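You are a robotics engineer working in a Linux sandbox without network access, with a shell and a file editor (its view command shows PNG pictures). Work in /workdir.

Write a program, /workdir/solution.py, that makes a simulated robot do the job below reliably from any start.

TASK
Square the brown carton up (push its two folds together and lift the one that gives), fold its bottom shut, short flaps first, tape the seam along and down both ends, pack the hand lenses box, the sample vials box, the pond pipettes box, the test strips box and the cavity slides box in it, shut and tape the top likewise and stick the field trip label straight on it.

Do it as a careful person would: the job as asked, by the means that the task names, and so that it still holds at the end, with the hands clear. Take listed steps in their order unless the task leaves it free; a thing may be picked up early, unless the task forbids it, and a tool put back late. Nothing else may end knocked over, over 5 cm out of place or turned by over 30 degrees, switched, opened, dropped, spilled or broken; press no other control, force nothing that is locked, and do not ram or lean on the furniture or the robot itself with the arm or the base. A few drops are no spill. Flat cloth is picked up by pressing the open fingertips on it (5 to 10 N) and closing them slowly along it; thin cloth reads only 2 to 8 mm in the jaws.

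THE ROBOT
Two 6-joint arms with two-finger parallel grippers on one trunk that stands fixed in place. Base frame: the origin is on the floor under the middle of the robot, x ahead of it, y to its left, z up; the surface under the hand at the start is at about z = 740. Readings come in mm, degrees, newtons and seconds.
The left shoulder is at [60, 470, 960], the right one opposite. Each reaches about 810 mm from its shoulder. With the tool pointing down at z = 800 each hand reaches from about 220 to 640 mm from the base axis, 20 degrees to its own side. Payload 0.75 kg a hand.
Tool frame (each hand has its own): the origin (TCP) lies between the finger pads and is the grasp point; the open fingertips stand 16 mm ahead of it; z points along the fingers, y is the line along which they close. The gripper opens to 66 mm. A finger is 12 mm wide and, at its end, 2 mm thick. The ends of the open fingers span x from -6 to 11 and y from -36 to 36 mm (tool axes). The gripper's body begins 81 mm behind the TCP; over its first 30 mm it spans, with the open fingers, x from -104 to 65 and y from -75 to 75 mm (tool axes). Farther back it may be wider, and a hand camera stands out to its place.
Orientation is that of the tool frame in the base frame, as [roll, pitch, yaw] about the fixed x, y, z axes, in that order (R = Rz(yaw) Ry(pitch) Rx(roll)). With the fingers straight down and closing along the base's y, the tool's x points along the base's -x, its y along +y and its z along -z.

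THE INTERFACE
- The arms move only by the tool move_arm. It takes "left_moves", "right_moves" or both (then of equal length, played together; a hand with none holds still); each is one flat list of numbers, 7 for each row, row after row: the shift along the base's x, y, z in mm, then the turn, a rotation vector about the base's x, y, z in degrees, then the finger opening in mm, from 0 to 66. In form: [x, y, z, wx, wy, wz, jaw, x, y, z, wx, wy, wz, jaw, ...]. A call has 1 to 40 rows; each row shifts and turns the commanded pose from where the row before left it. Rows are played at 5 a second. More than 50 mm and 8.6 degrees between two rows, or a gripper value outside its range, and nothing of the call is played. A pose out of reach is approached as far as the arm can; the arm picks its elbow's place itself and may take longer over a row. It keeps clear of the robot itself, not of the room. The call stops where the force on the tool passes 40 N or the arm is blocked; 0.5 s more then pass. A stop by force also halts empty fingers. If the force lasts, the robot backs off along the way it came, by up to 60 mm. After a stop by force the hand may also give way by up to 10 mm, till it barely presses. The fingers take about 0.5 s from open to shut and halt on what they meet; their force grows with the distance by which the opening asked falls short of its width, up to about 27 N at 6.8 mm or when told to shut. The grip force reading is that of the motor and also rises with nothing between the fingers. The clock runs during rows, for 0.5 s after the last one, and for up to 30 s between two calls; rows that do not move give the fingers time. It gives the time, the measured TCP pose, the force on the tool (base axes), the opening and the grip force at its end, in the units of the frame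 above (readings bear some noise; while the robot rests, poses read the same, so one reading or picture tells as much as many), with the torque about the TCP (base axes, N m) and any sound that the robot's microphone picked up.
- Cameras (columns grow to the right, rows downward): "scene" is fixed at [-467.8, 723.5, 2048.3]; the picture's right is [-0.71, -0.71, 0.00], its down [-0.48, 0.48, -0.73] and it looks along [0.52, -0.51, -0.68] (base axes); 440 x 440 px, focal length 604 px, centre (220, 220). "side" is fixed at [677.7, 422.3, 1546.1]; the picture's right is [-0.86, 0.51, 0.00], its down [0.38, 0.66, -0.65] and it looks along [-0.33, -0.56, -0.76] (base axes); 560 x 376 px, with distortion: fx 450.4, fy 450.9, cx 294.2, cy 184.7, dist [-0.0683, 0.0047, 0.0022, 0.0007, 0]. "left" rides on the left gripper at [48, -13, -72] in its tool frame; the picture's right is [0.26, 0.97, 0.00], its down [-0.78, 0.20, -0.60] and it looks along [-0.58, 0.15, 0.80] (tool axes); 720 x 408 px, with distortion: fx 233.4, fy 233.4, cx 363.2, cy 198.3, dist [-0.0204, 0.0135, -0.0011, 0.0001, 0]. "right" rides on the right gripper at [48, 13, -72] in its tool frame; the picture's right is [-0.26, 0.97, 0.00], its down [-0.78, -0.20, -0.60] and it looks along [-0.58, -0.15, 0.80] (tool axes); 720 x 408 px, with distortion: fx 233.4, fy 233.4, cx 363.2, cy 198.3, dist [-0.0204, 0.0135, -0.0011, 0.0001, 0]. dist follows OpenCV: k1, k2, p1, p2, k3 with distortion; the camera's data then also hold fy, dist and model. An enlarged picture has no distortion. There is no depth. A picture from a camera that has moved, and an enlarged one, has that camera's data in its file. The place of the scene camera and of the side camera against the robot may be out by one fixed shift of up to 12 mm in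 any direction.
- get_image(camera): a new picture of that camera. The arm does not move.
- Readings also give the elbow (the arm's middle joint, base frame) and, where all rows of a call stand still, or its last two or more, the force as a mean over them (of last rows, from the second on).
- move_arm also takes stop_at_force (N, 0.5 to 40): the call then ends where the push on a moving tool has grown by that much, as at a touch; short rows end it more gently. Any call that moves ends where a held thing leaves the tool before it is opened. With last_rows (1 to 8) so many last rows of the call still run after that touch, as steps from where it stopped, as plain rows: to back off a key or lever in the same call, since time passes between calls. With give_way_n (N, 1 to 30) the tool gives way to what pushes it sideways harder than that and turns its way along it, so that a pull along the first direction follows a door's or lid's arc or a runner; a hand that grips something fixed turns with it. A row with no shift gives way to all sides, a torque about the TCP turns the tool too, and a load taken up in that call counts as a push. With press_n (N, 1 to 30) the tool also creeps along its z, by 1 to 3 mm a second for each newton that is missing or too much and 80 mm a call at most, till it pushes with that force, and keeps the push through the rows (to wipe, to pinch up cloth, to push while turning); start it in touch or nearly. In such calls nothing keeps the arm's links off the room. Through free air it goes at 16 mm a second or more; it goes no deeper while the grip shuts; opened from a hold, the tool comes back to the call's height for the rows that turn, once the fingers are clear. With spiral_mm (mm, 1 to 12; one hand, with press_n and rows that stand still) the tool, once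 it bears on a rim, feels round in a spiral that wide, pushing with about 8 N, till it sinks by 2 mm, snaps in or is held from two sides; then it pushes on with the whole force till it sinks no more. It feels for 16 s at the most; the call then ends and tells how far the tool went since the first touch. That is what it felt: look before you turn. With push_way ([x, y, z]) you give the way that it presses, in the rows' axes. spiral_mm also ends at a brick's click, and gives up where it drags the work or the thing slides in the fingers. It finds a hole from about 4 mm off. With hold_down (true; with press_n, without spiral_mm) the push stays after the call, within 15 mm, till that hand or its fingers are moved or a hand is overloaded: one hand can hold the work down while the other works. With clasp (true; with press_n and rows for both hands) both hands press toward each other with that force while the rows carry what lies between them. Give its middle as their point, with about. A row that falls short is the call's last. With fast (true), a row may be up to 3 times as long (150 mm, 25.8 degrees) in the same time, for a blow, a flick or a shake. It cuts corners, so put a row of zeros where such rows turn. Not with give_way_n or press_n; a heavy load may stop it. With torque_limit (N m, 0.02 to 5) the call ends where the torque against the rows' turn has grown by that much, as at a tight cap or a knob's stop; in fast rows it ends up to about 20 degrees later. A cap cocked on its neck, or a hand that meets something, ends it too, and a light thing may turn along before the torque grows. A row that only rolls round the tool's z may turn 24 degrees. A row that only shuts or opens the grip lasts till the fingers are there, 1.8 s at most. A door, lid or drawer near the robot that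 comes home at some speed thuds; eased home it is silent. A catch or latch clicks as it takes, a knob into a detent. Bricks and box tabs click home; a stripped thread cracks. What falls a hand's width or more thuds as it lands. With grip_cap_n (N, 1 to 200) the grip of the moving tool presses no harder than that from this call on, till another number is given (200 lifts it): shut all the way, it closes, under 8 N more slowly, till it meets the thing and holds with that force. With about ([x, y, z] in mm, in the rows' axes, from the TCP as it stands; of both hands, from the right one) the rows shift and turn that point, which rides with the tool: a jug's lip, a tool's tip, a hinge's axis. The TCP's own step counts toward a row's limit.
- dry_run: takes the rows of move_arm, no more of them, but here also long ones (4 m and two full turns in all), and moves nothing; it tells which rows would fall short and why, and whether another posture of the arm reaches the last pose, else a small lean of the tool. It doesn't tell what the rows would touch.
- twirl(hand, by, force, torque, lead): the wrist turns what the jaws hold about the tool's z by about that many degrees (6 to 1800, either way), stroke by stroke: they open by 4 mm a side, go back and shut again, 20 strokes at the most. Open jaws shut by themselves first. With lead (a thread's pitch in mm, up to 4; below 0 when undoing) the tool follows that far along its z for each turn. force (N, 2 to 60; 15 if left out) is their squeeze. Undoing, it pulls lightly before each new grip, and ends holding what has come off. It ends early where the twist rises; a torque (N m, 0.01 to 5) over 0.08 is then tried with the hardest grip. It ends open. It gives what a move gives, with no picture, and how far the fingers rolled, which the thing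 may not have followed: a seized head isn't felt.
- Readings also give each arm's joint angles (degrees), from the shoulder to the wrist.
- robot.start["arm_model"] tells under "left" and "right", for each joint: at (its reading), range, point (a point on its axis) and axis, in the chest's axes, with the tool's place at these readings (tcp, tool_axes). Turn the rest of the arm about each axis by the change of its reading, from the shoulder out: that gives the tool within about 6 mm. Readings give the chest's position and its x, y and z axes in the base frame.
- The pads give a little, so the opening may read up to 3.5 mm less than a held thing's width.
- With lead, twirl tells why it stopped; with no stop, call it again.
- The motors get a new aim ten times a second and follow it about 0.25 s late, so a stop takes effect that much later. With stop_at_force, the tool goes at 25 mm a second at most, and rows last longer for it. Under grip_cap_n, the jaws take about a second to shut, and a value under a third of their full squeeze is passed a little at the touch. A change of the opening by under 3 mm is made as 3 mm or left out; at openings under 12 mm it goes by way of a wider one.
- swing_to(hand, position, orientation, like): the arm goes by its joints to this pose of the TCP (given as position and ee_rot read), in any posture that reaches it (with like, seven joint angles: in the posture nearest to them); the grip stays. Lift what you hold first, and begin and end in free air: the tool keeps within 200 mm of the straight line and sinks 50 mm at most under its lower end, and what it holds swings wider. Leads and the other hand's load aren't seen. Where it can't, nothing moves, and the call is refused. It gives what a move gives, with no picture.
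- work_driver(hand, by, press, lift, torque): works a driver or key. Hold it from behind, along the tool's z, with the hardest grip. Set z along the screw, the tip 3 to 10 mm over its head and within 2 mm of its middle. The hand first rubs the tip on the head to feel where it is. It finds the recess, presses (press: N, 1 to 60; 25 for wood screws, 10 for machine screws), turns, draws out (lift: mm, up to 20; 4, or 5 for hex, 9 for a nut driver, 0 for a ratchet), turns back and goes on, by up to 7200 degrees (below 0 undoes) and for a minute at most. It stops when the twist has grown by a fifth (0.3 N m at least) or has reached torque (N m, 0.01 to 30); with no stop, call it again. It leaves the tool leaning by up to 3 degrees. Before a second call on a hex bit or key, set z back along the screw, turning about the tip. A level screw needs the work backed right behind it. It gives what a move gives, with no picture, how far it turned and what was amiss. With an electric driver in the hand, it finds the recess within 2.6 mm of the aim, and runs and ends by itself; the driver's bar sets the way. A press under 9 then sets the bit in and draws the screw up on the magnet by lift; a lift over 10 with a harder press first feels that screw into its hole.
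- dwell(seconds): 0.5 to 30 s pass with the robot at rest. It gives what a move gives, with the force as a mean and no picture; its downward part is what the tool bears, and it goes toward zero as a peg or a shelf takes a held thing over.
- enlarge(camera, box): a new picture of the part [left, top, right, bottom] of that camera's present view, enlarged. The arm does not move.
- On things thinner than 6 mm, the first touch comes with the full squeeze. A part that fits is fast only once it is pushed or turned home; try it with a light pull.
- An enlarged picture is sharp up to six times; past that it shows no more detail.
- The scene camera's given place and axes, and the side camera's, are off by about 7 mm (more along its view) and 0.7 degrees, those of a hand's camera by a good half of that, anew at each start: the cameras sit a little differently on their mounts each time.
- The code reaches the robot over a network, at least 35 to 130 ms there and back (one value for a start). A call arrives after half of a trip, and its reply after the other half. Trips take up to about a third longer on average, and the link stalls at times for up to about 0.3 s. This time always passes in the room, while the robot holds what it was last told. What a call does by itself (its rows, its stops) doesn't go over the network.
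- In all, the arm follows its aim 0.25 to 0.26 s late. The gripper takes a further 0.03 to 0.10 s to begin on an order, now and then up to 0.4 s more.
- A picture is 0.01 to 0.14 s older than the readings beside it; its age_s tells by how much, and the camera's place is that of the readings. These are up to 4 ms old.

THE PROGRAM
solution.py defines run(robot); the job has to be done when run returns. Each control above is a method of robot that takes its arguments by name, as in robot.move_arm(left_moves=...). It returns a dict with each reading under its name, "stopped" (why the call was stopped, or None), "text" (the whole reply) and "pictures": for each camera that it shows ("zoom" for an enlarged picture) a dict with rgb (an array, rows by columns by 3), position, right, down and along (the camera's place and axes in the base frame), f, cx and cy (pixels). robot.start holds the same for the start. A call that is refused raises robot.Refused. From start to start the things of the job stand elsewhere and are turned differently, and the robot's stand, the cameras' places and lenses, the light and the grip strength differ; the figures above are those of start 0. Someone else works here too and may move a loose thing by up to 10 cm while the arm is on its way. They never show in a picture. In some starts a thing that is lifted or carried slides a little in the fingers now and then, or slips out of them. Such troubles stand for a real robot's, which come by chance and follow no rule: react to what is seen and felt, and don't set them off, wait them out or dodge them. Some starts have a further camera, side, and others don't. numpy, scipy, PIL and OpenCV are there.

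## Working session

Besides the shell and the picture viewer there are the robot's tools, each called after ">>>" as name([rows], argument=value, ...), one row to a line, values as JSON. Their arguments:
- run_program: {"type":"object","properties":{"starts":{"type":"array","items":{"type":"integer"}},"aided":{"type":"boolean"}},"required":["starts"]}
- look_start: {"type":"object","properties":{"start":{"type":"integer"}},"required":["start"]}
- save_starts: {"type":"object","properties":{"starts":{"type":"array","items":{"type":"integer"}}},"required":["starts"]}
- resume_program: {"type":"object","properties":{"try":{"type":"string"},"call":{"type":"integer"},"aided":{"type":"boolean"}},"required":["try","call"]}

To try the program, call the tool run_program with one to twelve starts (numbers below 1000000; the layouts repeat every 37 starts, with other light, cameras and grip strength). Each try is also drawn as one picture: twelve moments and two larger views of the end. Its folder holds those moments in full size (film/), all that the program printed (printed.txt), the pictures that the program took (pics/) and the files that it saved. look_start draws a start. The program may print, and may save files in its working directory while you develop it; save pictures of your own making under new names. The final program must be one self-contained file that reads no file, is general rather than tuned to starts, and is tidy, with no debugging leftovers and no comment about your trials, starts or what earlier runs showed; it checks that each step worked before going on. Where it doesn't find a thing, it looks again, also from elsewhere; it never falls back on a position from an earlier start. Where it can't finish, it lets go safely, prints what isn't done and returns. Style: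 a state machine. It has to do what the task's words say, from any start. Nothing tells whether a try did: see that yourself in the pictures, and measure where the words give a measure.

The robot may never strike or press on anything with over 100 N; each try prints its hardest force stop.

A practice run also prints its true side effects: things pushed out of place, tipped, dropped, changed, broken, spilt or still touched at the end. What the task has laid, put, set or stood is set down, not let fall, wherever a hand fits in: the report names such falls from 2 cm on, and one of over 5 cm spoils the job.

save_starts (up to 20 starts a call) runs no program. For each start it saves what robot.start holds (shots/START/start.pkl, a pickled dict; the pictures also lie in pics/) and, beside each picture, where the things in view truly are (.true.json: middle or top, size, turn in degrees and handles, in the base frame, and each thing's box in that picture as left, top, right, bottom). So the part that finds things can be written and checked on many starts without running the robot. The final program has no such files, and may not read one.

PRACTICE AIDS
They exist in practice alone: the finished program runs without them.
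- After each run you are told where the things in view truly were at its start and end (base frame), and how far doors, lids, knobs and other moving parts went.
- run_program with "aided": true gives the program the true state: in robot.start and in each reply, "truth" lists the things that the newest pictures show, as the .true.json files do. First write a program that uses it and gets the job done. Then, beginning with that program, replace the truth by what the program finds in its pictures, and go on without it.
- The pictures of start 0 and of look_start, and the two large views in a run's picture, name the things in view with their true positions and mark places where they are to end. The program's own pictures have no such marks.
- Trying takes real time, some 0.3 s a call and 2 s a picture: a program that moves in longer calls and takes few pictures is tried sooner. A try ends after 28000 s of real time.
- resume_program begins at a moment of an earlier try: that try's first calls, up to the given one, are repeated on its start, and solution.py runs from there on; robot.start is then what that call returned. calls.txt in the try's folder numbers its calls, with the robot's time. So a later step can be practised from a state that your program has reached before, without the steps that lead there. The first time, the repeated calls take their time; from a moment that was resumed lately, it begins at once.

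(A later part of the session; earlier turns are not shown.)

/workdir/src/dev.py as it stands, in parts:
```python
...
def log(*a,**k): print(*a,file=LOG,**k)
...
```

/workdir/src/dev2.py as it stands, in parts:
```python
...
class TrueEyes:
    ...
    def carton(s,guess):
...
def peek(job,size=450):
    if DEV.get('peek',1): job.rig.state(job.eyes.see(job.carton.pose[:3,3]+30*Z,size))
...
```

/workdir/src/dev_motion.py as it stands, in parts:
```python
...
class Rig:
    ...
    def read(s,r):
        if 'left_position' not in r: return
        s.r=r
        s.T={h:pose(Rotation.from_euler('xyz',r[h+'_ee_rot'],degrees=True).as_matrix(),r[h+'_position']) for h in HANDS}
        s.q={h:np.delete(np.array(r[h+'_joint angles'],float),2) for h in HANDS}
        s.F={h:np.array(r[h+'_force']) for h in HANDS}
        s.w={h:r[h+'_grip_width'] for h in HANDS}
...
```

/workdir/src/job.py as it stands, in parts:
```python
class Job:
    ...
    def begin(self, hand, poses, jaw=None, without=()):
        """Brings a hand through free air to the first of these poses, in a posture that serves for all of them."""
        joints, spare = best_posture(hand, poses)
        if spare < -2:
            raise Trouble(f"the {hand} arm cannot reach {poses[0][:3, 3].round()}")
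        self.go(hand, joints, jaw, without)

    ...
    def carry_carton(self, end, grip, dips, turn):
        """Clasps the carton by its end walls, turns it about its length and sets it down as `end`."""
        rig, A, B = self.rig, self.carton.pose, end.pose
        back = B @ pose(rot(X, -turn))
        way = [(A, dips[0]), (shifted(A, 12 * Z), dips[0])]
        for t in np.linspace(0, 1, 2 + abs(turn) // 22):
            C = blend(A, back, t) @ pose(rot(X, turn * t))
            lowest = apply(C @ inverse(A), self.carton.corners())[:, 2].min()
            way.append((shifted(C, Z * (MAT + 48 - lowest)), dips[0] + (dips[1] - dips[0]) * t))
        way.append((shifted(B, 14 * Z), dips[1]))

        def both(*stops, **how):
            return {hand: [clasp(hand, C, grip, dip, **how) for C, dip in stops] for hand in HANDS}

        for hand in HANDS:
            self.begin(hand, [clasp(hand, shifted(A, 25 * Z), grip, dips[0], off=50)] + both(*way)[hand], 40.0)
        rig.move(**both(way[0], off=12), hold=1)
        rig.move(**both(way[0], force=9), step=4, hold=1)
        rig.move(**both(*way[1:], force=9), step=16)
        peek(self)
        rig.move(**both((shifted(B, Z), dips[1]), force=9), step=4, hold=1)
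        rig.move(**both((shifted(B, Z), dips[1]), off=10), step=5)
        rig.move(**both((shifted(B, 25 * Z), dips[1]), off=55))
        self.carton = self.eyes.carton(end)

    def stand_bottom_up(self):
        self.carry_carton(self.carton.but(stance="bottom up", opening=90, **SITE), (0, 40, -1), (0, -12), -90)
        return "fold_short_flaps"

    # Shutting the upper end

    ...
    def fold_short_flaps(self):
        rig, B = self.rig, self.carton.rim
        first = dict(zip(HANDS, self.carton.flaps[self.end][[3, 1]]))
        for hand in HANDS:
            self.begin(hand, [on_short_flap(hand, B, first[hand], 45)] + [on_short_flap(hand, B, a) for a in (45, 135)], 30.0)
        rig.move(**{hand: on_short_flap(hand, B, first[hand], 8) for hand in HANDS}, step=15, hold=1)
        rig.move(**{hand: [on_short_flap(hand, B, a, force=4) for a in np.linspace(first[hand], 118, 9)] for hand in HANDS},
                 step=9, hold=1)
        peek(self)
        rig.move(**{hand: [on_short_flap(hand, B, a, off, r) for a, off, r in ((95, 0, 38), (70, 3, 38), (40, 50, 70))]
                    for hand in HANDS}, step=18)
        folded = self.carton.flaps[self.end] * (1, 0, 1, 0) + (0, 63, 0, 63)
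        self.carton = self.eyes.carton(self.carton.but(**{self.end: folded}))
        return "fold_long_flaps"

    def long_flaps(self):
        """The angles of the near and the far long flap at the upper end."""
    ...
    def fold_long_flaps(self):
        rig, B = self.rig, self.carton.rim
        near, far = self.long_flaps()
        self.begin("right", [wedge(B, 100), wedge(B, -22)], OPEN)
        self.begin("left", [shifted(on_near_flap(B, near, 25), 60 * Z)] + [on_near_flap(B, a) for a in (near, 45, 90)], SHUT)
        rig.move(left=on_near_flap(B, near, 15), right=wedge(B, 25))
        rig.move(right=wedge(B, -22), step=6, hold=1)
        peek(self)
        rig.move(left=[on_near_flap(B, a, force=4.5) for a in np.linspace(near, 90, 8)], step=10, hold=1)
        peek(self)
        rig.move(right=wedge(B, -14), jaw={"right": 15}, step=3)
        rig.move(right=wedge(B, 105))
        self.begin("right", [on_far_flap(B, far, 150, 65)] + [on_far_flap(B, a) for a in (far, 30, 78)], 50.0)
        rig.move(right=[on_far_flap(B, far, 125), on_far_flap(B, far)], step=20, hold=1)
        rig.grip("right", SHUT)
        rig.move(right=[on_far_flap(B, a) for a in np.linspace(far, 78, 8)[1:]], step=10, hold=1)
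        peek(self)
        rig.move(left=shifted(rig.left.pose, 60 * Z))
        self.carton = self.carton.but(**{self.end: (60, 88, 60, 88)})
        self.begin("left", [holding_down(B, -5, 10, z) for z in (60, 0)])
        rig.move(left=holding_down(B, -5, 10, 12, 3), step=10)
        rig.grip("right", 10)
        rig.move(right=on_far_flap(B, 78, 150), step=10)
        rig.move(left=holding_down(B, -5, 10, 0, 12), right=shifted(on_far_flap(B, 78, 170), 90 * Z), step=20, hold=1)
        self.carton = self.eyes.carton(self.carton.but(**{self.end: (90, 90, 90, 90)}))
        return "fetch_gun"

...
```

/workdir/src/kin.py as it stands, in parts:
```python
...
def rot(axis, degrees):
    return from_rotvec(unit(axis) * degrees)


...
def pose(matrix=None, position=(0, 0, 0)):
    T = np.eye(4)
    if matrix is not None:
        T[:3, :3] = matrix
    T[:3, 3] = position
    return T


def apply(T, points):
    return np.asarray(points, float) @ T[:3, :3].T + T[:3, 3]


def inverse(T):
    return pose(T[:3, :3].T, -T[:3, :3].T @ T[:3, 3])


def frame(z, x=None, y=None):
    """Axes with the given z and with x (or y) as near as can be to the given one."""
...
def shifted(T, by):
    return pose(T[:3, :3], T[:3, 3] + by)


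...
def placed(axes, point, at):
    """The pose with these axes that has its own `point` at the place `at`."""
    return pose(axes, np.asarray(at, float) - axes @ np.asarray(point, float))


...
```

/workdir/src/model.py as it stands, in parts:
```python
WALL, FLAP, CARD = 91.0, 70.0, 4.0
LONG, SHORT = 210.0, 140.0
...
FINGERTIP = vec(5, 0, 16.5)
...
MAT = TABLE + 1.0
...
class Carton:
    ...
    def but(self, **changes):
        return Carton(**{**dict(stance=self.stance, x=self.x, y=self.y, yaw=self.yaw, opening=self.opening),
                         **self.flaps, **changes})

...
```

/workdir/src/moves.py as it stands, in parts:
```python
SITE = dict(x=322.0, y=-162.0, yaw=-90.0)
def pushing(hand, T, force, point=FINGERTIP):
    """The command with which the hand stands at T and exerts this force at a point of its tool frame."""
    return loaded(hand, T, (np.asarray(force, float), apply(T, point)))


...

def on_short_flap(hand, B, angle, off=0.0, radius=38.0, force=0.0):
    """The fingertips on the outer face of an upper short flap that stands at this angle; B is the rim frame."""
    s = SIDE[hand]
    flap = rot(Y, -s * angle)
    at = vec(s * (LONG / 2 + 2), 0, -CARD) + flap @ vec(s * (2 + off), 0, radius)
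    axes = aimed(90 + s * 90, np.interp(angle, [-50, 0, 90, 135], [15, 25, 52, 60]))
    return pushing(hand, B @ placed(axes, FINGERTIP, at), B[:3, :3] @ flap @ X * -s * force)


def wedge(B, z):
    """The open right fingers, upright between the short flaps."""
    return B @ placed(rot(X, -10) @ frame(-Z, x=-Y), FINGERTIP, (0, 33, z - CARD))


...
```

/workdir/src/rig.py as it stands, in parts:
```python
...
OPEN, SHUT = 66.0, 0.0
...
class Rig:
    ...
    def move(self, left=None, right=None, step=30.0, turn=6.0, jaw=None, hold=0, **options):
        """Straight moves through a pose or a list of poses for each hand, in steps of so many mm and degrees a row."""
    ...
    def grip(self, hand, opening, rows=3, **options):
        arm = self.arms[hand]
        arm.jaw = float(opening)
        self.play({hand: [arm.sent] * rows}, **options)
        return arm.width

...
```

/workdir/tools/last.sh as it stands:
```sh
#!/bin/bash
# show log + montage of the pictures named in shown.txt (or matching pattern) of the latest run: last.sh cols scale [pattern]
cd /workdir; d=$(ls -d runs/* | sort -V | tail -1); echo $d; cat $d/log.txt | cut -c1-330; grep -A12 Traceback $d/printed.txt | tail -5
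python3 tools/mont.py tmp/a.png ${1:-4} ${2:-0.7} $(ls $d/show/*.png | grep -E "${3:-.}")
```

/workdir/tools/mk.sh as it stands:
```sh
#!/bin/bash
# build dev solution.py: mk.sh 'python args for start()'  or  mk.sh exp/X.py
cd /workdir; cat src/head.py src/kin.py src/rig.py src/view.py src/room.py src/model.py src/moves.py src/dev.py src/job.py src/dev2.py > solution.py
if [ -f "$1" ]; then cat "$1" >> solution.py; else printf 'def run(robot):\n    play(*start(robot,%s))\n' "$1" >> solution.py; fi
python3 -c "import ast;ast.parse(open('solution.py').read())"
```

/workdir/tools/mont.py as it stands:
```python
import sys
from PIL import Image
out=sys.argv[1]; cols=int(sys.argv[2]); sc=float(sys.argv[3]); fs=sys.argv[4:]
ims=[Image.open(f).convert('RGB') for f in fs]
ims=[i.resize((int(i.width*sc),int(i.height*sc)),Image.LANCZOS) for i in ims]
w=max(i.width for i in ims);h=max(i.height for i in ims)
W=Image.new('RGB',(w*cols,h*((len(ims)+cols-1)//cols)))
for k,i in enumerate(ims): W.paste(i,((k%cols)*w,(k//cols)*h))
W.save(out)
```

```bash
cd /workdir; cat runs/057_start8/log.txt | cut -c1-260 | tail -30; echo ------; cat runs/059_start8/log.txt | cut -c1-260; echo -----; cat exp/e25.py; ls runs/059_start8/show
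```

```text
== survey 31
   TRUTH {'brown carton': ([390.0, -133.0, 743.0], -90.0, 0), 'red tape gun': ([439.0, -519.0, 769.0], 10.0, 0)} Bb=0 Bt=0 Bw=178
   CARTON lying [ 390. -203.  -90.] open 2.0 res [0.5 0.1 0.1] dz 0.1
== open_carton 37
SAVED 37
level {'left': np.float64(0.6608924944803221), 'right': np.float64(1.7107767582950828)}
span 349.4640664668065 349.37629038491184
span 346.7090837680781
span 336.7250751861004
   TRUTH {'brown carton': ([392.0, -135.0, 744.0], -90.0, 0)} Bb=0 Bt=0 Bw=148 Fb=0 Lb=0 Lt=0 Lw=32 Rb=-0 Rt=-0
   TRUTH {'brown carton': ([391.0, -139.0, 744.0], -92.0, 1)} Bb=0 Bt=0 Bw=93 Fb=0 Lb=0 Lt=0 Lw=87 Rb=-0 Rt=-0 Rw=87
   TRUTH {'brown carton': ([392.0, -144.0, 743.0], -91.0, 0)} Bb=0 Bt=0 Bw=45 Lb=0 Lw=135 Rb=-0 Rt=-0 Rw=135
   TRUTH {'brown carton': ([389.0, -133.0, 743.0], -92.0, 0)} Bb=0 Bt=0 Bw=103 Fb=0 Lb=0 Lt=0 Lw=77 Rb=-0 Rt=-0 Rw=77
   CARTON lying [ 388.5 -148.4  -92.1] open 77.3 res [1.2 0.5 0.4] dz 0.2
== stand_bottom_up 61
SAVED 61
   TRUTH {'brown carton': ([253.0, -160.0, 862.0], -90.0, 89)} Bb=0 Bw=90 Lb=0 Lt=0 Lw=90 Rb=-0 Rt=-0 Rw=90
   TRUTH {'brown carton': ([252.0, -160.0, 858.0], -90.0, 90)} Bb=0 Bw=90 Lb=0 Lt=0 Lw=90 Rb=-0 Rt=-0 Rw=90
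   CARTON bottom up [ 324.3 -160.2  -90.3] open 89.9 res [0.3 0.3 1. ] dz -0.4
== fold_short_flaps 73
SAVED 73
   TRUTH {'brown carton': ([266.0, -157.0, 858.0], -39.0, 90)} Bb=-1 Bw=144 Fb=-1 Lb=2 Lt=0 Lw=36 Rb=2 Rw=36
   TRUTH {'brown carton': ([259.0, -182.0, 858.0], -40.0, 90)} Bb=-1 Bw=117 Fb=-1 Lb=1 Lt=-0 Lw=63 Rb=1 Rw=63
   CARTON bottom up [ 325.4 -154.3  -40.3] open 62.7 res [0.5 0.5 1. ] dz -0.3
== fold_long_flaps 82
SAVED 82
TROUBLE the left arm cannot reach [ 207. -199. 1033.]
   TRUTH {'brown carton': ([259.0, -182.0, 858.0], -40.0, 90)} Bb=-1 Bw=117 Fb=-1 Lb=1 Lt=-0 Lw=63 Rb=1 Rw=63
------
0 (array([-108.1,   -5.3,   31.5]), array([-104.7,   -6.6,   35.5])) (array([105.9,  -1.4,  35. ]), array([105.2,  -2.4,  34.6]))
   TRUTH {'brown carton': ([265.0, -158.0, 858.0], -80.0, 90)} Bb=0 Fb=0 Lb=3 Lt=0 Lw=79 Rb=3 Rt=-0 Rw=79
10 (array([-101. ,   -5.2,   30.3]), array([-98.4,  -6.8,  34. ])) (array([99.3, -2. , 32.8]), array([98.7, -2.7, 34. ]))
   TRUTH {'brown carton': ([277.0, -159.0, 858.0], -67.0, 90)} Bb=0 Bw=114 Fb=0 Lb=3 Lt=0 Lw=66 Rb=3 Rw=66
20 (array([-94. ,  -5.6,  28.3]), array([-92.4,  -6.7,  31.3])) (array([92.1, -1.4, 32.1]), array([92.5, -2.8, 32.1]))
   TRUTH {'brown carton': ([282.0, -162.0, 858.0], -59.0, 90)} Bb=0 Bw=121 Fb=0 Lb=2 Lt=0 Lw=59 Rb=2 Rw=59
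30 (array([-89. ,  -4.6,  25. ]), array([-86.8,  -6.4,  27.5])) (array([87.8,  0.3, 30.6]), array([86.7, -2.9, 29.2]))
   TRUTH {'brown carton': ([279.0, -162.0, 858.0], -55.0, 90)} Bb=0 Bw=125 Fb=-0 Lb=2 Lt=0 Lw=55 Rb=2 Rw=55
45 (array([-82.9,  -4. ,  16.4]), array([-79.6,  -5.6,  20. ])) (array([80.1,  0.9, 25.7]), array([79.3, -2.8, 22.8]))
   TRUTH {'brown carton': ([271.0, -162.0, 858.0], -49.0, 90)} Bb=0 Bw=132 Fb=-1 Lb=2 Lt=0 Lw=48 Rb=3 Rw=48
-----
def run(robot):
    g=DevRig(robot); g.load('037_start8',81)
    B=pose(rot(Z,-91),(339,-119,0)); P=vec(339,-119,900)
    def at(h,a,r=38,off=0,dip=None):
        s=SIDE[h]; f=np.radians(a); dip=dip or np.interp(a,[0,90,135],[25,52,60])
        p=vec(s*(105-r*np.sin(f)+(4+off)*np.cos(f)),0,900+r*np.cos(f)+(4+off)*np.sin(f))
        return B@held(aimed((0,0,0),0 if s<0 else 180,dip)[:3,:3],(5,0,15.5),p)
    def both(A,**k): return {h:[at(h,a,**k) for a in A] for h in HANDS}
    g.sweep(**{h:up(h,at(h,0,45,45)) for h in HANDS},jaw={'left':30,'right':30})
    g.move(**both([0],off=8),hold=1); g.settle(*HANDS); g.view(P,450,('side',)); g.save()
    last=0
    for top in (45,90,115,135):
        g.move(**both(np.linspace(last,top,7)[1:]),step=8,hold=1); g.view(P,450,('side',))
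        g.move(**both(np.linspace(top,top-60,4)[1:]),step=15,hold=1); g.view(P,450,('side',)); last=top-60
    g.move(**both([30],r=70,off=60),hold=1); g.view(P,450); g.save()
0079_side.png
0082_side.png
0085_side.png
0088_side.png
0091_side.png
```

View /workdir/start0/pics/000_side.png

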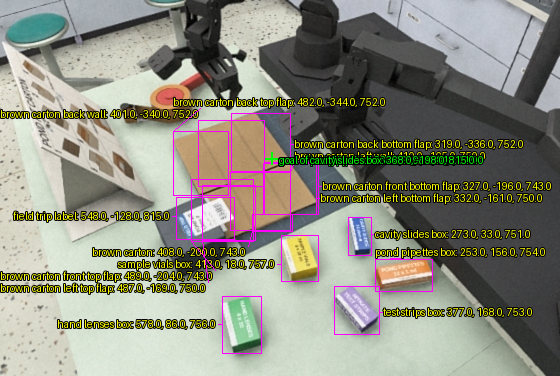

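```bash
cd /workdir; python3 tools/mont.py tmp/a.png 3 0.9 runs/059_start8/show/*.png; cat runs/059_start8/calls.txt | tail -22 | cut -c1-200
```

```text
70 103.3 s move_arm
71 104.2 s move_arm
72 104.3 s enlarge
73 104.4 s enlarge
74 110.6 s move_arm
75 117.0 s move_arm
76 118.4 s move_arm
77 119.8 s move_arm
78 119.8 s enlarge
79 119.9 s enlarge
80 121.1 s move_arm
81 121.1 s enlarge
82 121.2 s enlarge
83 122.4 s move_arm
84 122.5 s enlarge
85 122.5 s enlarge
86 123.7 s move_arm
87 123.8 s enlarge
88 123.8 s enlarge
89 125.2 s move_arm
90 125.3 s enlarge
91 125.4 s enlarge
```

View /workdir/tmp/a.png

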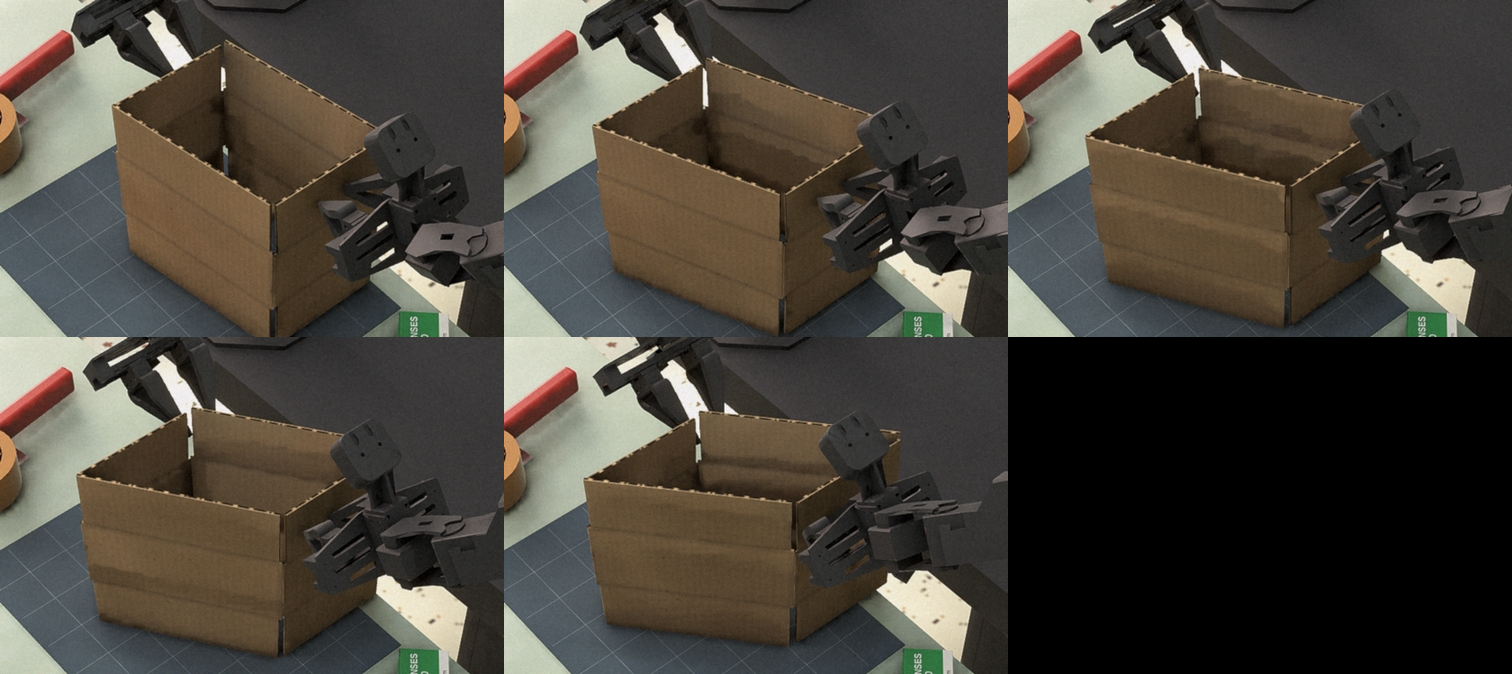

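```bash
cd /workdir; python3 - <<'E'
import re
p='src/moves.py'; s=open(p).read()
s=s.replace('''def on_short_flap(''','''def on_flap_top(B, angle, radius=50.0):
    """The right jaws round the free edge of the upper left short flap; B is the rim frame."""
    return B @ pose(rot(Y, angle), (-LONG / 2 - 2, 0, -CARD)) @ placed(frame(-Z, x=-Y), FINGERTIP, (0, 0, radius))


def on_short_flap(''',1)
open(p,'w').write(s)
p='src/job.py'; s=open(p).read()
s=s.replace('''        return "fold_short_flaps"

    # Shutting''','''        return "brace_carton"

    def brace_carton(self):
        """Creases one short flap inward, where it keeps the walls square."""
        rig, B = self.rig, self.carton.rim
        self.begin("right", [on_flap_top(B, 0, 120)] + [on_flap_top(B, a) for a in (0, 55)], OPEN)
        rig.move(right=on_flap_top(B, 0), step=16, hold=1)
        rig.grip("right", SHUT)
        rig.move(right=[on_flap_top(B, a) for a in (10, 20, 30, 40, 48, 55, 55)], step=12, hold=1)
        peek(self)
        rig.move(right=[on_flap_top(B, a) for a in (45, 35, 26)], step=12, hold=1)
        rig.grip("right", 24)
        rig.move(right=on_flap_top(B, 26, 120))
        self.carton = self.eyes.carton(self.carton.but(bottom=(0, 0, 0, 26)))
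        return "fold_short_flaps"

    # Shutting''',1)
open(p,'w').write(s)
E
tools/mk.sh "'057_start8',73,state='brace_carton'"
```

```text
(no output)
```

>>> resume_program(try="057_start8", call=73, aided=true)

```text
start 8: the program ran to its end; ended at 178 s after 40 calls; force stops 1, the hardest at 40 N; side effects: none; picture: runs/061_start8/film.png
truly, at the start (base frame, mm): brown carton middle [390.0, -133.0, 743.0], turned -90.0 degrees; hand lenses box middle [283.0, 62.0, 756.0], turned -134.0 degrees; brown carton inside top [350.0, -133.0, 815.0], turned -90.0 degrees; sample vials box middle [438.0, 75.0, 757.0], turned 179.0 degrees; pond pipettes box middle [421.0, 240.0, 754.0], turned -88.0 degrees; test strips box middle [286.0, 250.0, 753.0], turned -109.0 degrees; cavity slides box middle [590.0, 115.0, 751.0], turned 120.0 degrees; field trip label middle [598.0, -108.0, 815.0], turned -90.0 degrees; brown carton back wall middle [390.0, -273.0, 752.0], turned to 178.0 degrees (shut 90.0, open 0.0); brown carton back top flap middle [471.0, -273.0, 752.0], turned to 0.0 degrees (shut 90.0, open 0.0); brown carton front top flap middle [471.0, -133.0, 743.0], turned to 0.0 degrees (shut 90.0, open 0.0); brown carton left wall middle [390.0, -98.0, 750.0], turned to 2.0 degrees (shut 90.0, open 0.0); brown carton back bottom flap middle [309.0, -273.0, 752.0], turned to 0.0 degrees (shut 90.0, open 0.0); brown carton left top flap middle [467.0, -98.0, 750.0], turned to 0.0 degrees (shut 90.0, open 0.0); brown carton front bottom flap middle [309.0, -133.0, 743.0], turned to 0.0 degrees (shut 90.0, open 0.0); brown carton left bottom flap middle [313.0, -98.0, 750.0], turned to 0.0 degrees (shut 90.0, open 0.0)
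truly, at the end (base frame, mm): brown carton middle [296.0, -165.0, 858.0], turned -84.0 degrees; hand lenses box middle [283.0, 62.0, 756.0], turned -134.0 degrees; brown carton inside top [367.0, -157.0, 898.0], turned -84.0 degrees; sample vials box middle [438.0, 75.0, 757.0], turned 179.0 degrees; pond pipettes box middle [421.0, 240.0, 754.0], turned -88.0 degrees; test strips box middle [286.0, 250.0, 753.0], turned -109.0 degrees; cavity slides box middle [590.0, 115.0, 751.0], turned 120.0 degrees; field trip label middle [598.0, -108.0, 815.0], turned -90.0 degrees; brown carton right bottom flap middle [376.0, -235.0, 918.0], turned to 60.1 degrees (shut 90.0, open 0.0); brown carton front bottom flap middle [296.0, -165.0, 939.0], turned to 1.1 degrees (shut 90.0, open 0.0); brown carton back bottom flap middle [438.0, -153.0, 939.0], turned to 0.6 degrees (shut 90.0, open 0.0); brown carton right wall middle [379.0, -265.0, 858.0], turned to 88.3 degrees (shut 90.0, open 0.0); brown carton left bottom flap middle [358.0, -84.0, 918.0], turned to 60.0 degrees (shut 90.0, open 0.0); brown carton back wall middle [439.0, -153.0, 858.0], turned to 91.7 degrees (shut 90.0, open 0.0); brown carton left wall middle [356.0, -53.0, 858.0], turned to 88.3 degrees (shut 90.0, open 0.0); brown carton right top flap middle [379.0, -265.0, 781.0], turned to -0.0 degrees (shut 90.0, open 0.0)
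truly, parts that move: brown carton back wall turns from 90 (shut) to 0 (open) degrees: 178 at the start, 90.1 to 178 on the way, 91.7 at the end; brown carton back top flap turns from 90 (shut) to 0 (open) degrees: 0 at the start, 0 to 11.1 on the way, 0.1 at the end; brown carton front top flap turns from 90 (shut) to 0 (open) degrees: 0 at the start, -1.5 to 0.8 on the way, 0.8 at the end; brown carton left wall turns from 90 (shut) to 0 (open) degrees: 2 at the start, 2 to 89.9 on the way, 88.3 at the end; brown carton back bottom flap turns from 90 (shut) to 0 (open) degrees: 0 at the start, -1.5 to 1.7 on the way, 0.6 at the end; brown carton left top flap turns from 90 (shut) to 0 (open) degrees: 0 at the start, 0 to 0 on the way, 0 at the end; brown carton front bottom flap turns from 90 (shut) to 0 (open) degrees: 0 at the start, -1.4 to 5.4 on the way, 1.1 at the end; brown carton left bottom flap turns from 90 (shut) to 0 (open) degrees: 0 at the start, -0.5 to 115.6 on the way, 60 at the end
```

```bash
cd /workdir; tools/last.sh 4 0.7
```

```text
runs/061_start8
== brace_carton 73
   TRUTH {'brown carton': ([261.0, -161.0, 858.0], -86.0, 90)} Bb=0 Bw=94 Fb=-1 Lb=54 Lt=0 Lw=86 Rb=-0 Rw=86
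   TRUTH {'brown carton': ([263.0, -159.0, 858.0], -84.0, 90)} Bb=0 Bt=2 Bw=97 Fb=-1 Lb=25 Lt=0 Lw=83 Rb=-0
   CARTON bottom up [ 335.1 -159.   -83.8] open 83.4 res [0.4 0.4 1. ] dz -0.3
== fold_short_flaps 84
SAVED 84
   TRUTH {'brown carton': ([282.0, -166.0, 858.0], -77.0, 90)} Bb=2 Bw=93 Fb=-1 Lb=116 Lt=0 Lw=87 Rb=116 Rw=87
   TRUTH {'brown carton': ([281.0, -166.0, 858.0], -78.0, 90)} Bb=1 Bw=93 Fb=-1 Lb=60 Lt=0 Lw=87 Rb=60 Rw=87
   CARTON bottom up [ 351.9 -153.5  -77.5] open 87.4 res [0.7 1.1 1. ] dz -0.3
== fold_long_flaps 93
SAVED 93
   TRUTH {'brown carton': ([289.0, -160.0, 858.0], -77.0, 90)} Bb=-2 Bt=4 Bw=93 Fb=-1 Lb=77 Lw=87 Rb=73 Rw=87
100 t161 l p[ 272.8 -122.7  970.5] e[-41.  -26.4  62.2] F[ 2. -6.  2.] w0.0 stopped in row 19 (left hand): the force on the tool passed its limit at 40 N (the readings are from after the stop); the commanded pose is now the measured one
   TRUTH {'brown carton': ([300.0, -168.0, 858.0], -77.0, 90)} Bb=-2 Bt=11 Bw=91 Fb=5 Lb=68 Lw=89 Rb=65 Rw=89
108 t176 r p[ 425.5 -249.6  975.7] e[30.5 -2.  61. ] F[-2.  0.  0.] w0.0 stopped in row 15 (right hand): the held thing left the tool; the commanded pose is now the measured one
   TRUTH {'brown carton': ([296.0, -165.0, 858.0], -84.0, 90)} Bb=1 Bw=92 Fb=1 Ft=1 Lb=60 Lw=88 Rb=60 Rw=88
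TROUBLE the left arm cannot reach [ 350. -146.  982.]
   TRUTH {'brown carton': ([296.0, -165.0, 858.0], -84.0, 90)} Bb=1 Bw=92 Fb=1 Lb=60 Lw=88 Rb=60 Rt=-0 Rw=88
```

View /workdir/tmp/a.png

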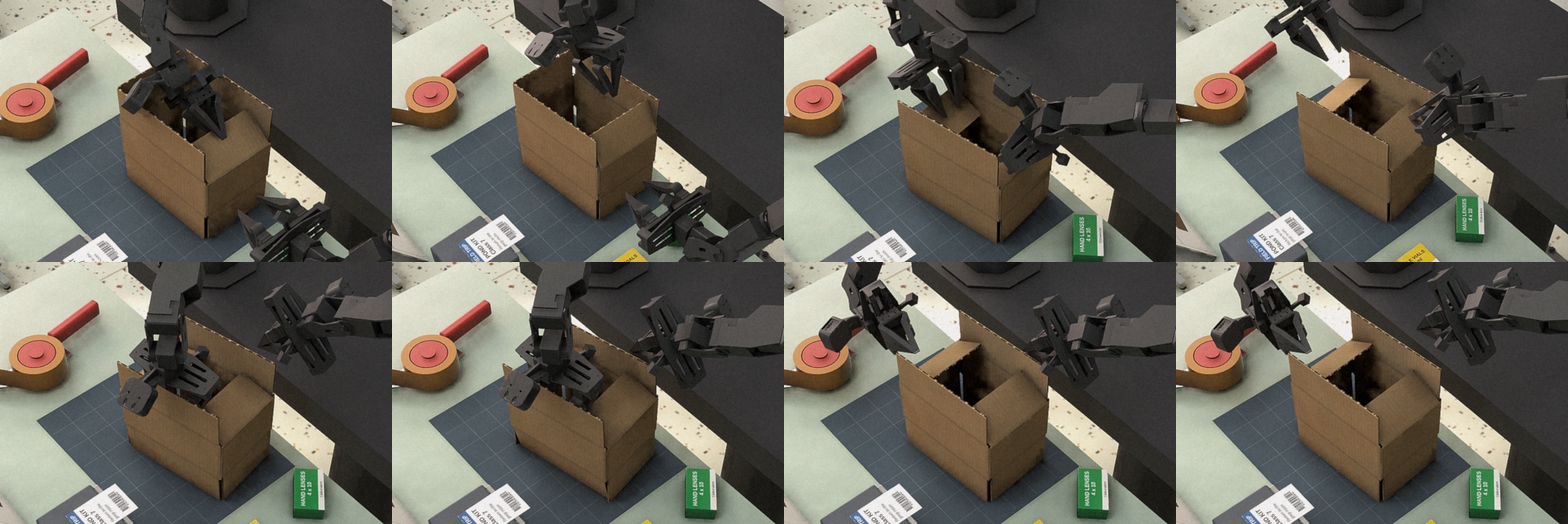

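```bash
cd /workdir; cat exp/e27.py exp/e30.py exp/e32.py; grep -h TRUTH runs/044_start8/log.txt runs/041_start8/log.txt | cut -c1-200
```

```text
def run(robot):
    g=DevRig(robot); g.load('038_start8',105)
    B=pose(rot(Z,-87),(338,-120,0)); P=vec(339,-119,900)
    def at(h,a,r=58,off=0,up_=0,u=0):
        s=SIDE[h]; f=np.radians(a); k=s
        p=vec(u,k*(72-r*np.sin(f)+(2+off)*np.cos(f)),904+r*np.cos(f)+(2+off)*np.sin(f)+up_)
        R=frame(heading(0 if s<0 else 180,45),x=vec(0,-k,0))
        return B@held(R,(10,0,15.5),p)
    def wedge(z): return B@held(rot(X,-10)@frame(-Z,x=-Y),(5,0,15.5),(0,22,900+z))
    g.sweep(left=up('left',at('left',0,58,30,60,-65)),right=up('right',wedge(110)),jaw={'left':0,'right':66})
    g.move(left=at('left',0,58,15,0,-65),right=wedge(25),hold=1); g.view(P,450,('side',)); g.save()
    for z,j in ((10,66),(0,64),(-10,62),(-20,62),(-25,66)):
        g.move(right=wedge(z),jaw={'right':j},step=3); g.view(P,450,('side',))
    g.save()
def run(robot):
    g=DevRig(robot); g.load('043_start8',117)
    B=pose(rot(Z,-87),(347,-119,0)); P=vec(339,-119,900)
    def near(a,r=58,off=0,up_=0,u=-50):
        f=np.radians(a); p=vec(u,-(72-r*np.sin(f)+(2+off)*np.cos(f)),904+r*np.cos(f)+(2+off)*np.sin(f)+up_)
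        return B@held(frame(heading(0,45),x=Y),(10,0,15.5),p)
    for a,o in ((65,-8),(75,-10),(85,-10),(90,-12)):
        g.move(left=near(a,off=o),step=8,hold=1); g.view(P,300,('side',)); log('   tip',apply(inverse(B)@g.left.pose,(10,0,15.5)))
    g.save()
def run(robot):
    g=DevRig(robot); g.load('044_start8',125)
    B=pose(rot(Z,-87),(346,-118,0)); P=vec(339,-139,900); RB=B[:3,:3]
    def wedge(z,w=33): return B@held(rot(X,-10)@frame(-Z,x=-Y),(5,0,15.5),(0,w,900+z))
    def far(a,r=52,u=84): return B@pose(rot(X,a),(0,72,904))@held(aimed((0,0,0),180,15,180)[:3,:3],(5,0,15.5),(u,0,r))
    def flat(z,u=5,w=15,F=0): return loaded('left',B@held(aimed((0,0,0),65,27,180)[:3,:3],(0,0,15.5),(u,w,906+z)),-Z*F)
    g.move(jaw={'right':15},hold=3)
    g.move(right=wedge(100,25))
    g.sweep(right=up('right',far(0,75,150)),jaw={'right':36})
    g.move(right=[far(0,52,125),far(0)],hold=1); g.view(P,400,('side',))
    g.grip('right',0)
    for A in ((15,30,45),(60,70,78)):
        g.move(right=[far(a) for a in A],step=10,hold=1); g.view(P,400,('side',))
    g.move(left=shifted(g.left.pose,60*Z),hold=1); g.view(P,400,('side',)); g.save()
    g.sweep(left=nearest_posture('left',flat(55),g.left.goal_joints))
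    g.move(left=flat(12,F=3),step=10,hold=1); g.view(P,400,('side',))
    g.grip('right',10); g.move(right=far(78,52,150),step=10)
    g.move(left=flat(0,F=12),step=10,hold=1); g.view(P,400); g.save()
   TRUTH {'brown carton': ([275.0, -119.0, 858.0], -87.0, 90)} Bb=-5 Bt=4 Bw=93 Fb=57 Lb=96 Lw=87 Rb=92 Rw=87
   TRUTH {'brown carton': ([275.0, -119.0, 858.0], -87.0, 90)} Bb=-5 Bt=5 Bw=93 Fb=73 Lb=96 Lw=87 Rb=92 Rw=87
   TRUTH {'brown carton': ([275.0, -119.0, 858.0], -87.0, 90)} Bb=-5 Bt=4 Bw=93 Fb=90 Lb=96 Lw=87 Rb=92 Rw=87
   TRUTH {'brown carton': ([274.0, -119.0, 858.0], -87.0, 90)} Bb=-5 Bt=4 Bw=93 Fb=90 Lb=96 Lw=87 Rb=92 Rw=87
   TRUTH {'brown carton': ([266.0, -120.0, 858.0], -87.0, 90)} Bb=-2 Bt=2 Bw=93 Fb=1 Lb=64 Lw=87 Rb=62 Rw=87
   TRUTH {'brown carton': ([267.0, -118.0, 858.0], -87.0, 90)} Bb=-2 Bt=2 Bw=93 Fb=1 Lb=69 Lw=87 Rb=65 Rw=87
   TRUTH {'brown carton': ([268.0, -118.0, 858.0], -87.0, 90)} Bb=-2 Bt=3 Bw=93 Fb=1 Lb=73 Lw=87 Rb=69 Rw=87
   TRUTH {'brown carton': ([269.0, -118.0, 858.0], -87.0, 90)} Bb=-2 Bt=4 Bw=93 Fb=1 Lb=81 Lw=87 Rb=77 Rw=87
   TRUTH {'brown carton': ([266.0, -118.0, 859.0], -87.0, 90)} Bb=-2 Bt=1 Bw=93 Fb=1 Lb=95 Lw=87 Rb=91 Rw=87
   TRUTH {'brown carton': ([267.0, -118.0, 858.0], -87.0, 90)} Bb=-2 Bt=2 Bw=93 Fb=1 Lb=97 Lw=87 Rb=93 Rw=87
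```

```bash
cd /workdir; cat exp/e28.py exp/e29.py; cut -c1-200 runs/042_start8/log.txt; echo; cut -c1-200 runs/043_start8/log.txt;  echo; cut -c1-200 runs/041_start8/log.txt
```

```text
def run(robot):
    g=DevRig(robot); g.load('041_start8',118)
    B=pose(rot(Z,-87),(339,-118,0)); P=vec(339,-119,900)
    def near(a,r=58,off=0,up_=0,u=-65):
        f=np.radians(a); p=vec(u,-(72-r*np.sin(f)+(2+off)*np.cos(f)),904+r*np.cos(f)+(2+off)*np.sin(f)+up_)
        return B@held(frame(heading(0,45),x=Y),(10,0,15.5),p)
    def far(a,r=50,off=0,up_=0,u=70):
        f=np.radians(a); p=vec(u,(72-r*np.sin(f)+(2+off)*np.cos(f))-22,904+r*np.cos(f)+(2+off)*np.sin(f)+up_)
        return B@held(aimed((0,0,0),180,65)[:3,:3],(10,0,15.5),p)
    def flat(z,u=5,w=15): return B@held(aimed((0,0,0),65,27,180)[:3,:3],(0,0,15.5),(u,w,906+z))
    g.move(left=[near(a) for a in (0,20,40,60,75,90)],step=10,hold=1); g.view(P,450,('side',))
    g.move(right=shifted(g.right.goal,110*Z),hold=1); g.view(P,450,('side',))
    g.sweep(right=up('right',far(0,50,12,50)),jaw={'right':44})
    g.move(right=far(0,50,12),hold=1); g.view(P,450,('side',))
    g.move(right=[far(a) for a in (0,20,40,60,75,90)]+[far(90,off=-2)],step=10,hold=1); g.view(P,450,('side',))
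    g.move(left=shifted(g.left.goal,50*Z),hold=1); g.view(P,450,('side',)); g.save()
    log(g.left.goal_joints,postures('left',flat(50)))
    g.sweep(left=nearest_posture('left',flat(50),g.left.goal_joints))
    g.move(left=flat(-6),step=10,hold=1); g.view(P,450,('side',))
    g.move(right=shifted(g.right.goal,vec(0,-60,80)),hold=1); g.view(P,450); g.save()
def run(robot):
    g=DevRig(robot); g.load('041_start8',108)
    B=pose(rot(Z,-87),(339,-119,0)); P=vec(339,-119,900)
    def wedge(z,w=33): return B@held(rot(X,-10)@frame(-Z,x=-Y),(5,0,15.5),(0,w,900+z))
    def near(a,r=58,off=0,up_=0,u=-50):
        f=np.radians(a); p=vec(u,-(72-r*np.sin(f)+(2+off)*np.cos(f)),904+r*np.cos(f)+(2+off)*np.sin(f)+up_)
        return B@held(frame(heading(0,45),x=Y),(10,0,15.5),p)
    def far(a,r=50,off=0,up_=0,u=70):
        f=np.radians(a); p=vec(u,(72-r*np.sin(f)+(2+off)*np.cos(f))-22,904+r*np.cos(f)+(2+off)*np.sin(f)+up_)
        return B@held(aimed((0,0,0),180,65)[:3,:3],(10,0,15.5),p)
    def flat(z,u=5,w=15): return B@held(aimed((0,0,0),65,27,180)[:3,:3],(0,0,15.5),(u,w,906+z))
    g.move(right=wedge(25),left=near(0,off=15)); g.move(right=wedge(-22),step=5,hold=1); g.view(P,450,('side',))
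    for A in ((0,20,35),(50,),(65,)):
        g.move(left=[near(a) for a in A],step=10,hold=1); g.view(P,450,('side',))
    g.save()
    g.move(jaw={'right':15},hold=3)
    g.move(right=wedge(100,25),hold=1); g.view(P,450,('side',))
    g.move(left=[near(a) for a in (78,90)],step=10,hold=1); g.view(P,450,('side',))
    g.sweep(right=up('right',far(0,50,12,50)),jaw={'right':44})
    g.move(right=far(0,50,12),hold=1)
    g.move(right=[far(a) for a in (0,20,40,60,75,90)]+[far(90,off=-2)],step=10,hold=1); g.view(P,450,('side',))
    g.save()
119 t169 l p[274.7 -61.  928.3] e[-36.4 -17.6  11.3] F[-9.  1. 14.] w0.0 
   TRUTH {'brown carton': ([279.0, -119.0, 858.0], -91.0, 90)} Bb=-1 Bt=6 Bw=92 Fb=29 Lb=96 Lw=88 Rb=92 Rw=88
121 t171 r p[ 367.5 -119.2  995.3] e[-0.1 -0.8 -4.1] F[ 1.  1. -6.] w66.1 
   TRUTH {'brown carton': ([312.0, -118.0, 858.0], -113.0, 90)} Bb=-1 Bw=91 Fb=10 Ft=-1 Lb=79 Lt=-0 Lw=89 Rb=68
123 t175 r p[ 407.  -182.9 1020.1] e[ 0.5 -0.9 -2.1] F[10.  6.  2.] w44.0 
124 t176 r p[ 408.2 -181.9  969.8] e[ 1.8  0.1 -2.4] F[1. 0. 4.] w44.0 
   TRUTH {'brown carton': ([317.0, -126.0, 860.0], -111.0, 91)} Bb=-1 Bw=91 Fb=10 Ft=-1 Lb=79 Lw=89 Rb=68 Rw=89
126 t180 r p[ 344.2 -186.2  920.6] e[ 1.7 -0.8 -1.7] F[2. 0. 6.] w44.0 
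   TRUTH {'brown carton': ([310.0, -126.0, 858.0], -112.0, 89)} Bb=-1 Bw=91 Fb=8 Lb=75 Lw=89 Rb=91 Rt=-0 Rw=89
128 t181 l p[311.2 -42.  962.1] e[ 0.2  1.4 -4.9] F[-1. -1. -6.] w0.0 
   TRUTH {'brown carton': ([310.0, -126.0, 858.0], -112.0, 89)} Bb=-1 Bw=91 Fb=8 Lb=74 Lw=89 Rb=91 Rt=-0 Rw=89
SAVED 129
[  56.8   21.5   89.8   39.2   34.3 -146.3] [array([ 77.4,  42.4,  64.6, -68.7,  51.9, -89. ]), array([ 77.4,  42.4,  64.6, 111.3, -51.9,  91. ])]
130 t184 l p[ 337.7 -117.7  957.4] e[-3.7 -0.7 -5.7] F[-3. 13.  0.] w0.0 
131 t186 l p[ 338.4 -117.6  903.5] e[-3.1 -0.5 -3.6] F[-1.  1.  4.] w0.0 
   TRUTH {'brown carton': ([344.0, -135.0, 858.0], -144.0, 90)} Bb=-1 Bw=87 Fb=9 Ft=0 Lb=61 Lw=93 Rb=92 Rw=93
133 t188 r p[ 342.1 -248.1  999.6] e[-0.4 -2.7 -2.6] F[ 1.  2. -5.] w44.0 
   TRUTH {'brown carton': ([342.0, -139.0, 858.0], -143.0, 90)} Bb=-1 Bw=88 Fb=9 Ft=0 Lb=61 Lw=92 Rb=81 Rw=92
SAVED 135

109 t159 l p[235.8 -60.6 968.1] e[-1.1  2.7 -4.9] F[-4.  8. -0.] w0.0 r p[ 379.8 -119.1  936.3] e[ 0.2 -2.2 -3.1] F[-9. -8. -2.] w66.1 
110 t162 r p[ 382.7 -116.5  895.2] e[3.1 0.4 2.8] F[ 2.  2. 10.] w51.2 
   TRUTH {'brown carton': ([270.0, -119.0, 861.0], -87.0, 91)} Bb=-4 Bt=0 Bw=93 Fb=-0 Lb=97 Lw=87 Rb=92 Rw=87
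112 t164 l p[271.7 -66.2 964.8] e[-13.8  -5.4   1.2] F[-9.  8.  4.] w0.0 
   TRUTH {'brown carton': ([273.0, -119.0, 860.0], -87.0, 91)} Bb=-4 Bt=2 Bw=93 Fb=18 Lb=97 Lw=87 Rb=92 Rw=87
114 t165 l p[283.2 -66.1 957.3] e[-13.8  -6.    3.5] F[-7.  8.  6.] w0.0 
   TRUTH {'brown carton': ([274.0, -119.0, 858.0], -87.0, 90)} Bb=-5 Bt=4 Bw=93 Fb=29 Lb=96 Lw=87 Rb=92 Rw=87
116 t166 l p[285.1 -70.9 946. ] e[-20.5 -11.2   4.8] F[-8.  8.  8.] w0.0 
   TRUTH {'brown carton': ([275.0, -119.0, 858.0], -87.0, 90)} Bb=-5 Bt=4 Bw=93 Fb=39 Lb=96 Lw=87 Rb=92 Rw=87
SAVED 117
118 t168 r p[ 385.3 -118.   894.2] e[ 5.7 -1.2  1.8] F[-1. -0.  8.] w15.4 
119 t170 r p[ 371.5 -118.2 1011.4] e[-0.1 -0.9 -3. ] F[ 1.  1. -4.] w15.4 
   TRUTH {'brown carton': ([309.0, -102.0, 858.0], -100.0, 90)} Bb=1 Bw=92 Fb=15 Ft=-1 Lb=85 Lw=88 Rb=72 Rw=88
121 t172 l p[309.7 -59.2 915.4] e[-2.1  0.2 -1.5] F[-2.  5.  5.] w0.0 
   TRUTH {'brown carton': ([316.0, -101.0, 858.0], -101.0, 90)} Bb=1 Bw=92 Fb=15 Ft=-1 Lb=85 Lt=0 Lw=88 Rb=72
123 t176 r p[ 407.3 -183.5 1020. ] e[ 0.9 -0.5 -2.3] F[10.  5.  1.] w44.5 
124 t177 r p[ 407.3 -182.9  969.2] e[ 0.9  0.1 -3. ] F[1. 0. 5.] w44.5 
125 t180 r p[ 344.5 -186.3  920.9] e[ 1.9  0.1 -1.4] F[ 2. -0.  7.] w44.2 
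   TRUTH {'brown carton': ([311.0, -100.0, 858.0], -111.0, 90)} Bb=0 Bw=91 Fb=12 Ft=0 Lb=80 Lw=89 Rb=91 Rw=89
SAVED 126

106 t157 l p[ 220.3  -49.4 1028.5] e[ 0.1  0.8 -4.4] F[ 1. -2. -3.] w0.0 r p[ 366.9 -119.3 1021.7] e[-0.7 -0.9 -2.7] F[-10.  -9.  -5.] w66.1 
107 t158 l p[233.6 -47.8 969.3] e[-1.6  1.5 -3.6] F[ 1. -1.  4.] w0.0 r p[ 367.7 -118.8  936.8] e[ 0.2 -0.4 -2.6] F[1. 0. 3.] w66.1 
   TRUTH {'brown carton': ([266.0, -120.0, 858.0], -87.0, 90)} Bb=-2 Bt=2 Bw=93 Fb=1 Lb=64 Lw=87 Rb=62 Rw=87
SAVED 108
109 t160 r p[ 368.6 -118.6  927.5] e[ 1.  -0.2  3.1] F[ 0.  0. 11.] w63.6 
   TRUTH {'brown carton': ([267.0, -118.0, 858.0], -87.0, 90)} Bb=-2 Bt=2 Bw=93 Fb=1 Lb=69 Lw=87 Rb=65 Rw=87
111 t162 r p[ 370.1 -118.1  921.8] e[2.5 0.4 7.4] F[ 1. -0. 15.] w59.4 
   TRUTH {'brown carton': ([268.0, -118.0, 858.0], -87.0, 90)} Bb=-2 Bt=3 Bw=93 Fb=1 Lb=73 Lw=87 Rb=69 Rw=87
113 t163 r p[ 370.7 -118.   913.1] e[3.1 0.5 8.7] F[ 1. -0. 16.] w54.0 
   TRUTH {'brown carton': ([269.0, -118.0, 858.0], -87.0, 90)} Bb=-2 Bt=4 Bw=93 Fb=1 Lb=81 Lw=87 Rb=77 Rw=87
115 t164 r p[ 368.4 -117.4  895.9] e[0.8 1.  1.5] F[3. 4. 9.] w51.0 
   TRUTH {'brown carton': ([266.0, -118.0, 859.0], -87.0, 90)} Bb=-2 Bt=1 Bw=93 Fb=1 Lb=95 Lw=87 Rb=91 Rw=87
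117 t166 r p[ 368.9 -117.4  893.6] e[1.3 1.1 4.2] F[ 4.  5. 13.] w51.0 
   TRUTH {'brown carton': ([267.0, -118.0, 858.0], -87.0, 90)} Bb=-2 Bt=2 Bw=93 Fb=1 Lb=97 Lw=87 Rb=93 Rw=87
SAVED 118
```

```bash
cd /workdir; python3 - <<'E'
p='src/moves.py'; s=open(p).read()
s=s.replace('''def wedge(B, z):
    """The open right fingers, upright between the short flaps."""
    return B @ placed(rot(X, -10) @ frame(-Z, x=-Y), FINGERTIP, (0, 33, z - CARD))''','''def wedge(B, z, force=0.0):
    """The open right fingers, upright between the short flaps."""
    return pushing("right", B @ placed(rot(X, -10) @ frame(-Z, x=-Y), FINGERTIP, (0, 21, z - CARD)), -Z * force)''')
open(p,'w').write(s)
p='src/job.py'; s=open(p).read()
s=s.replace('''        rig, B = self.rig, self.carton.rim
        first =''','''        rig, B = self.rig, self.carton.rim @ pose(rot(Z, (self.carton.opening - 90) / 2))
        first =''')
s=s.replace('''        return "fold_long_flaps"

''','''        return "centre_carton"

    def centre_carton(self):
        self.carry_carton(self.carton.but(**SITE), (-15 if self.end == "bottom" else 15, 0, -1 if self.end == "bottom" else 1), (-12, -12) if self.end == "bottom" else (12, 12), 0)
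        return "fold_long_flaps"

''',1)
s=s.replace('''            way.append((shifted(C, Z * (MAT + 48 - lowest)),''','''            way.append((shifted(C, Z * (MAT + (48 if turn else 14) - lowest)),''')
s=s.replace('''        rig.move(right=wedge(B, -22), step=6, hold=1)
        peek(self)
''','''        rig.quiet=False
        rig.move(right=wedge(B, -22, 8), step=6, hold=1)
        log("tip", apply(inverse(B) @ rig.right.pose, FINGERTIP))
        peek(self)
''')
open(p,'w').write(s)
E
tools/mk.sh "'061_start8',84"
```

```text
(no output)
```

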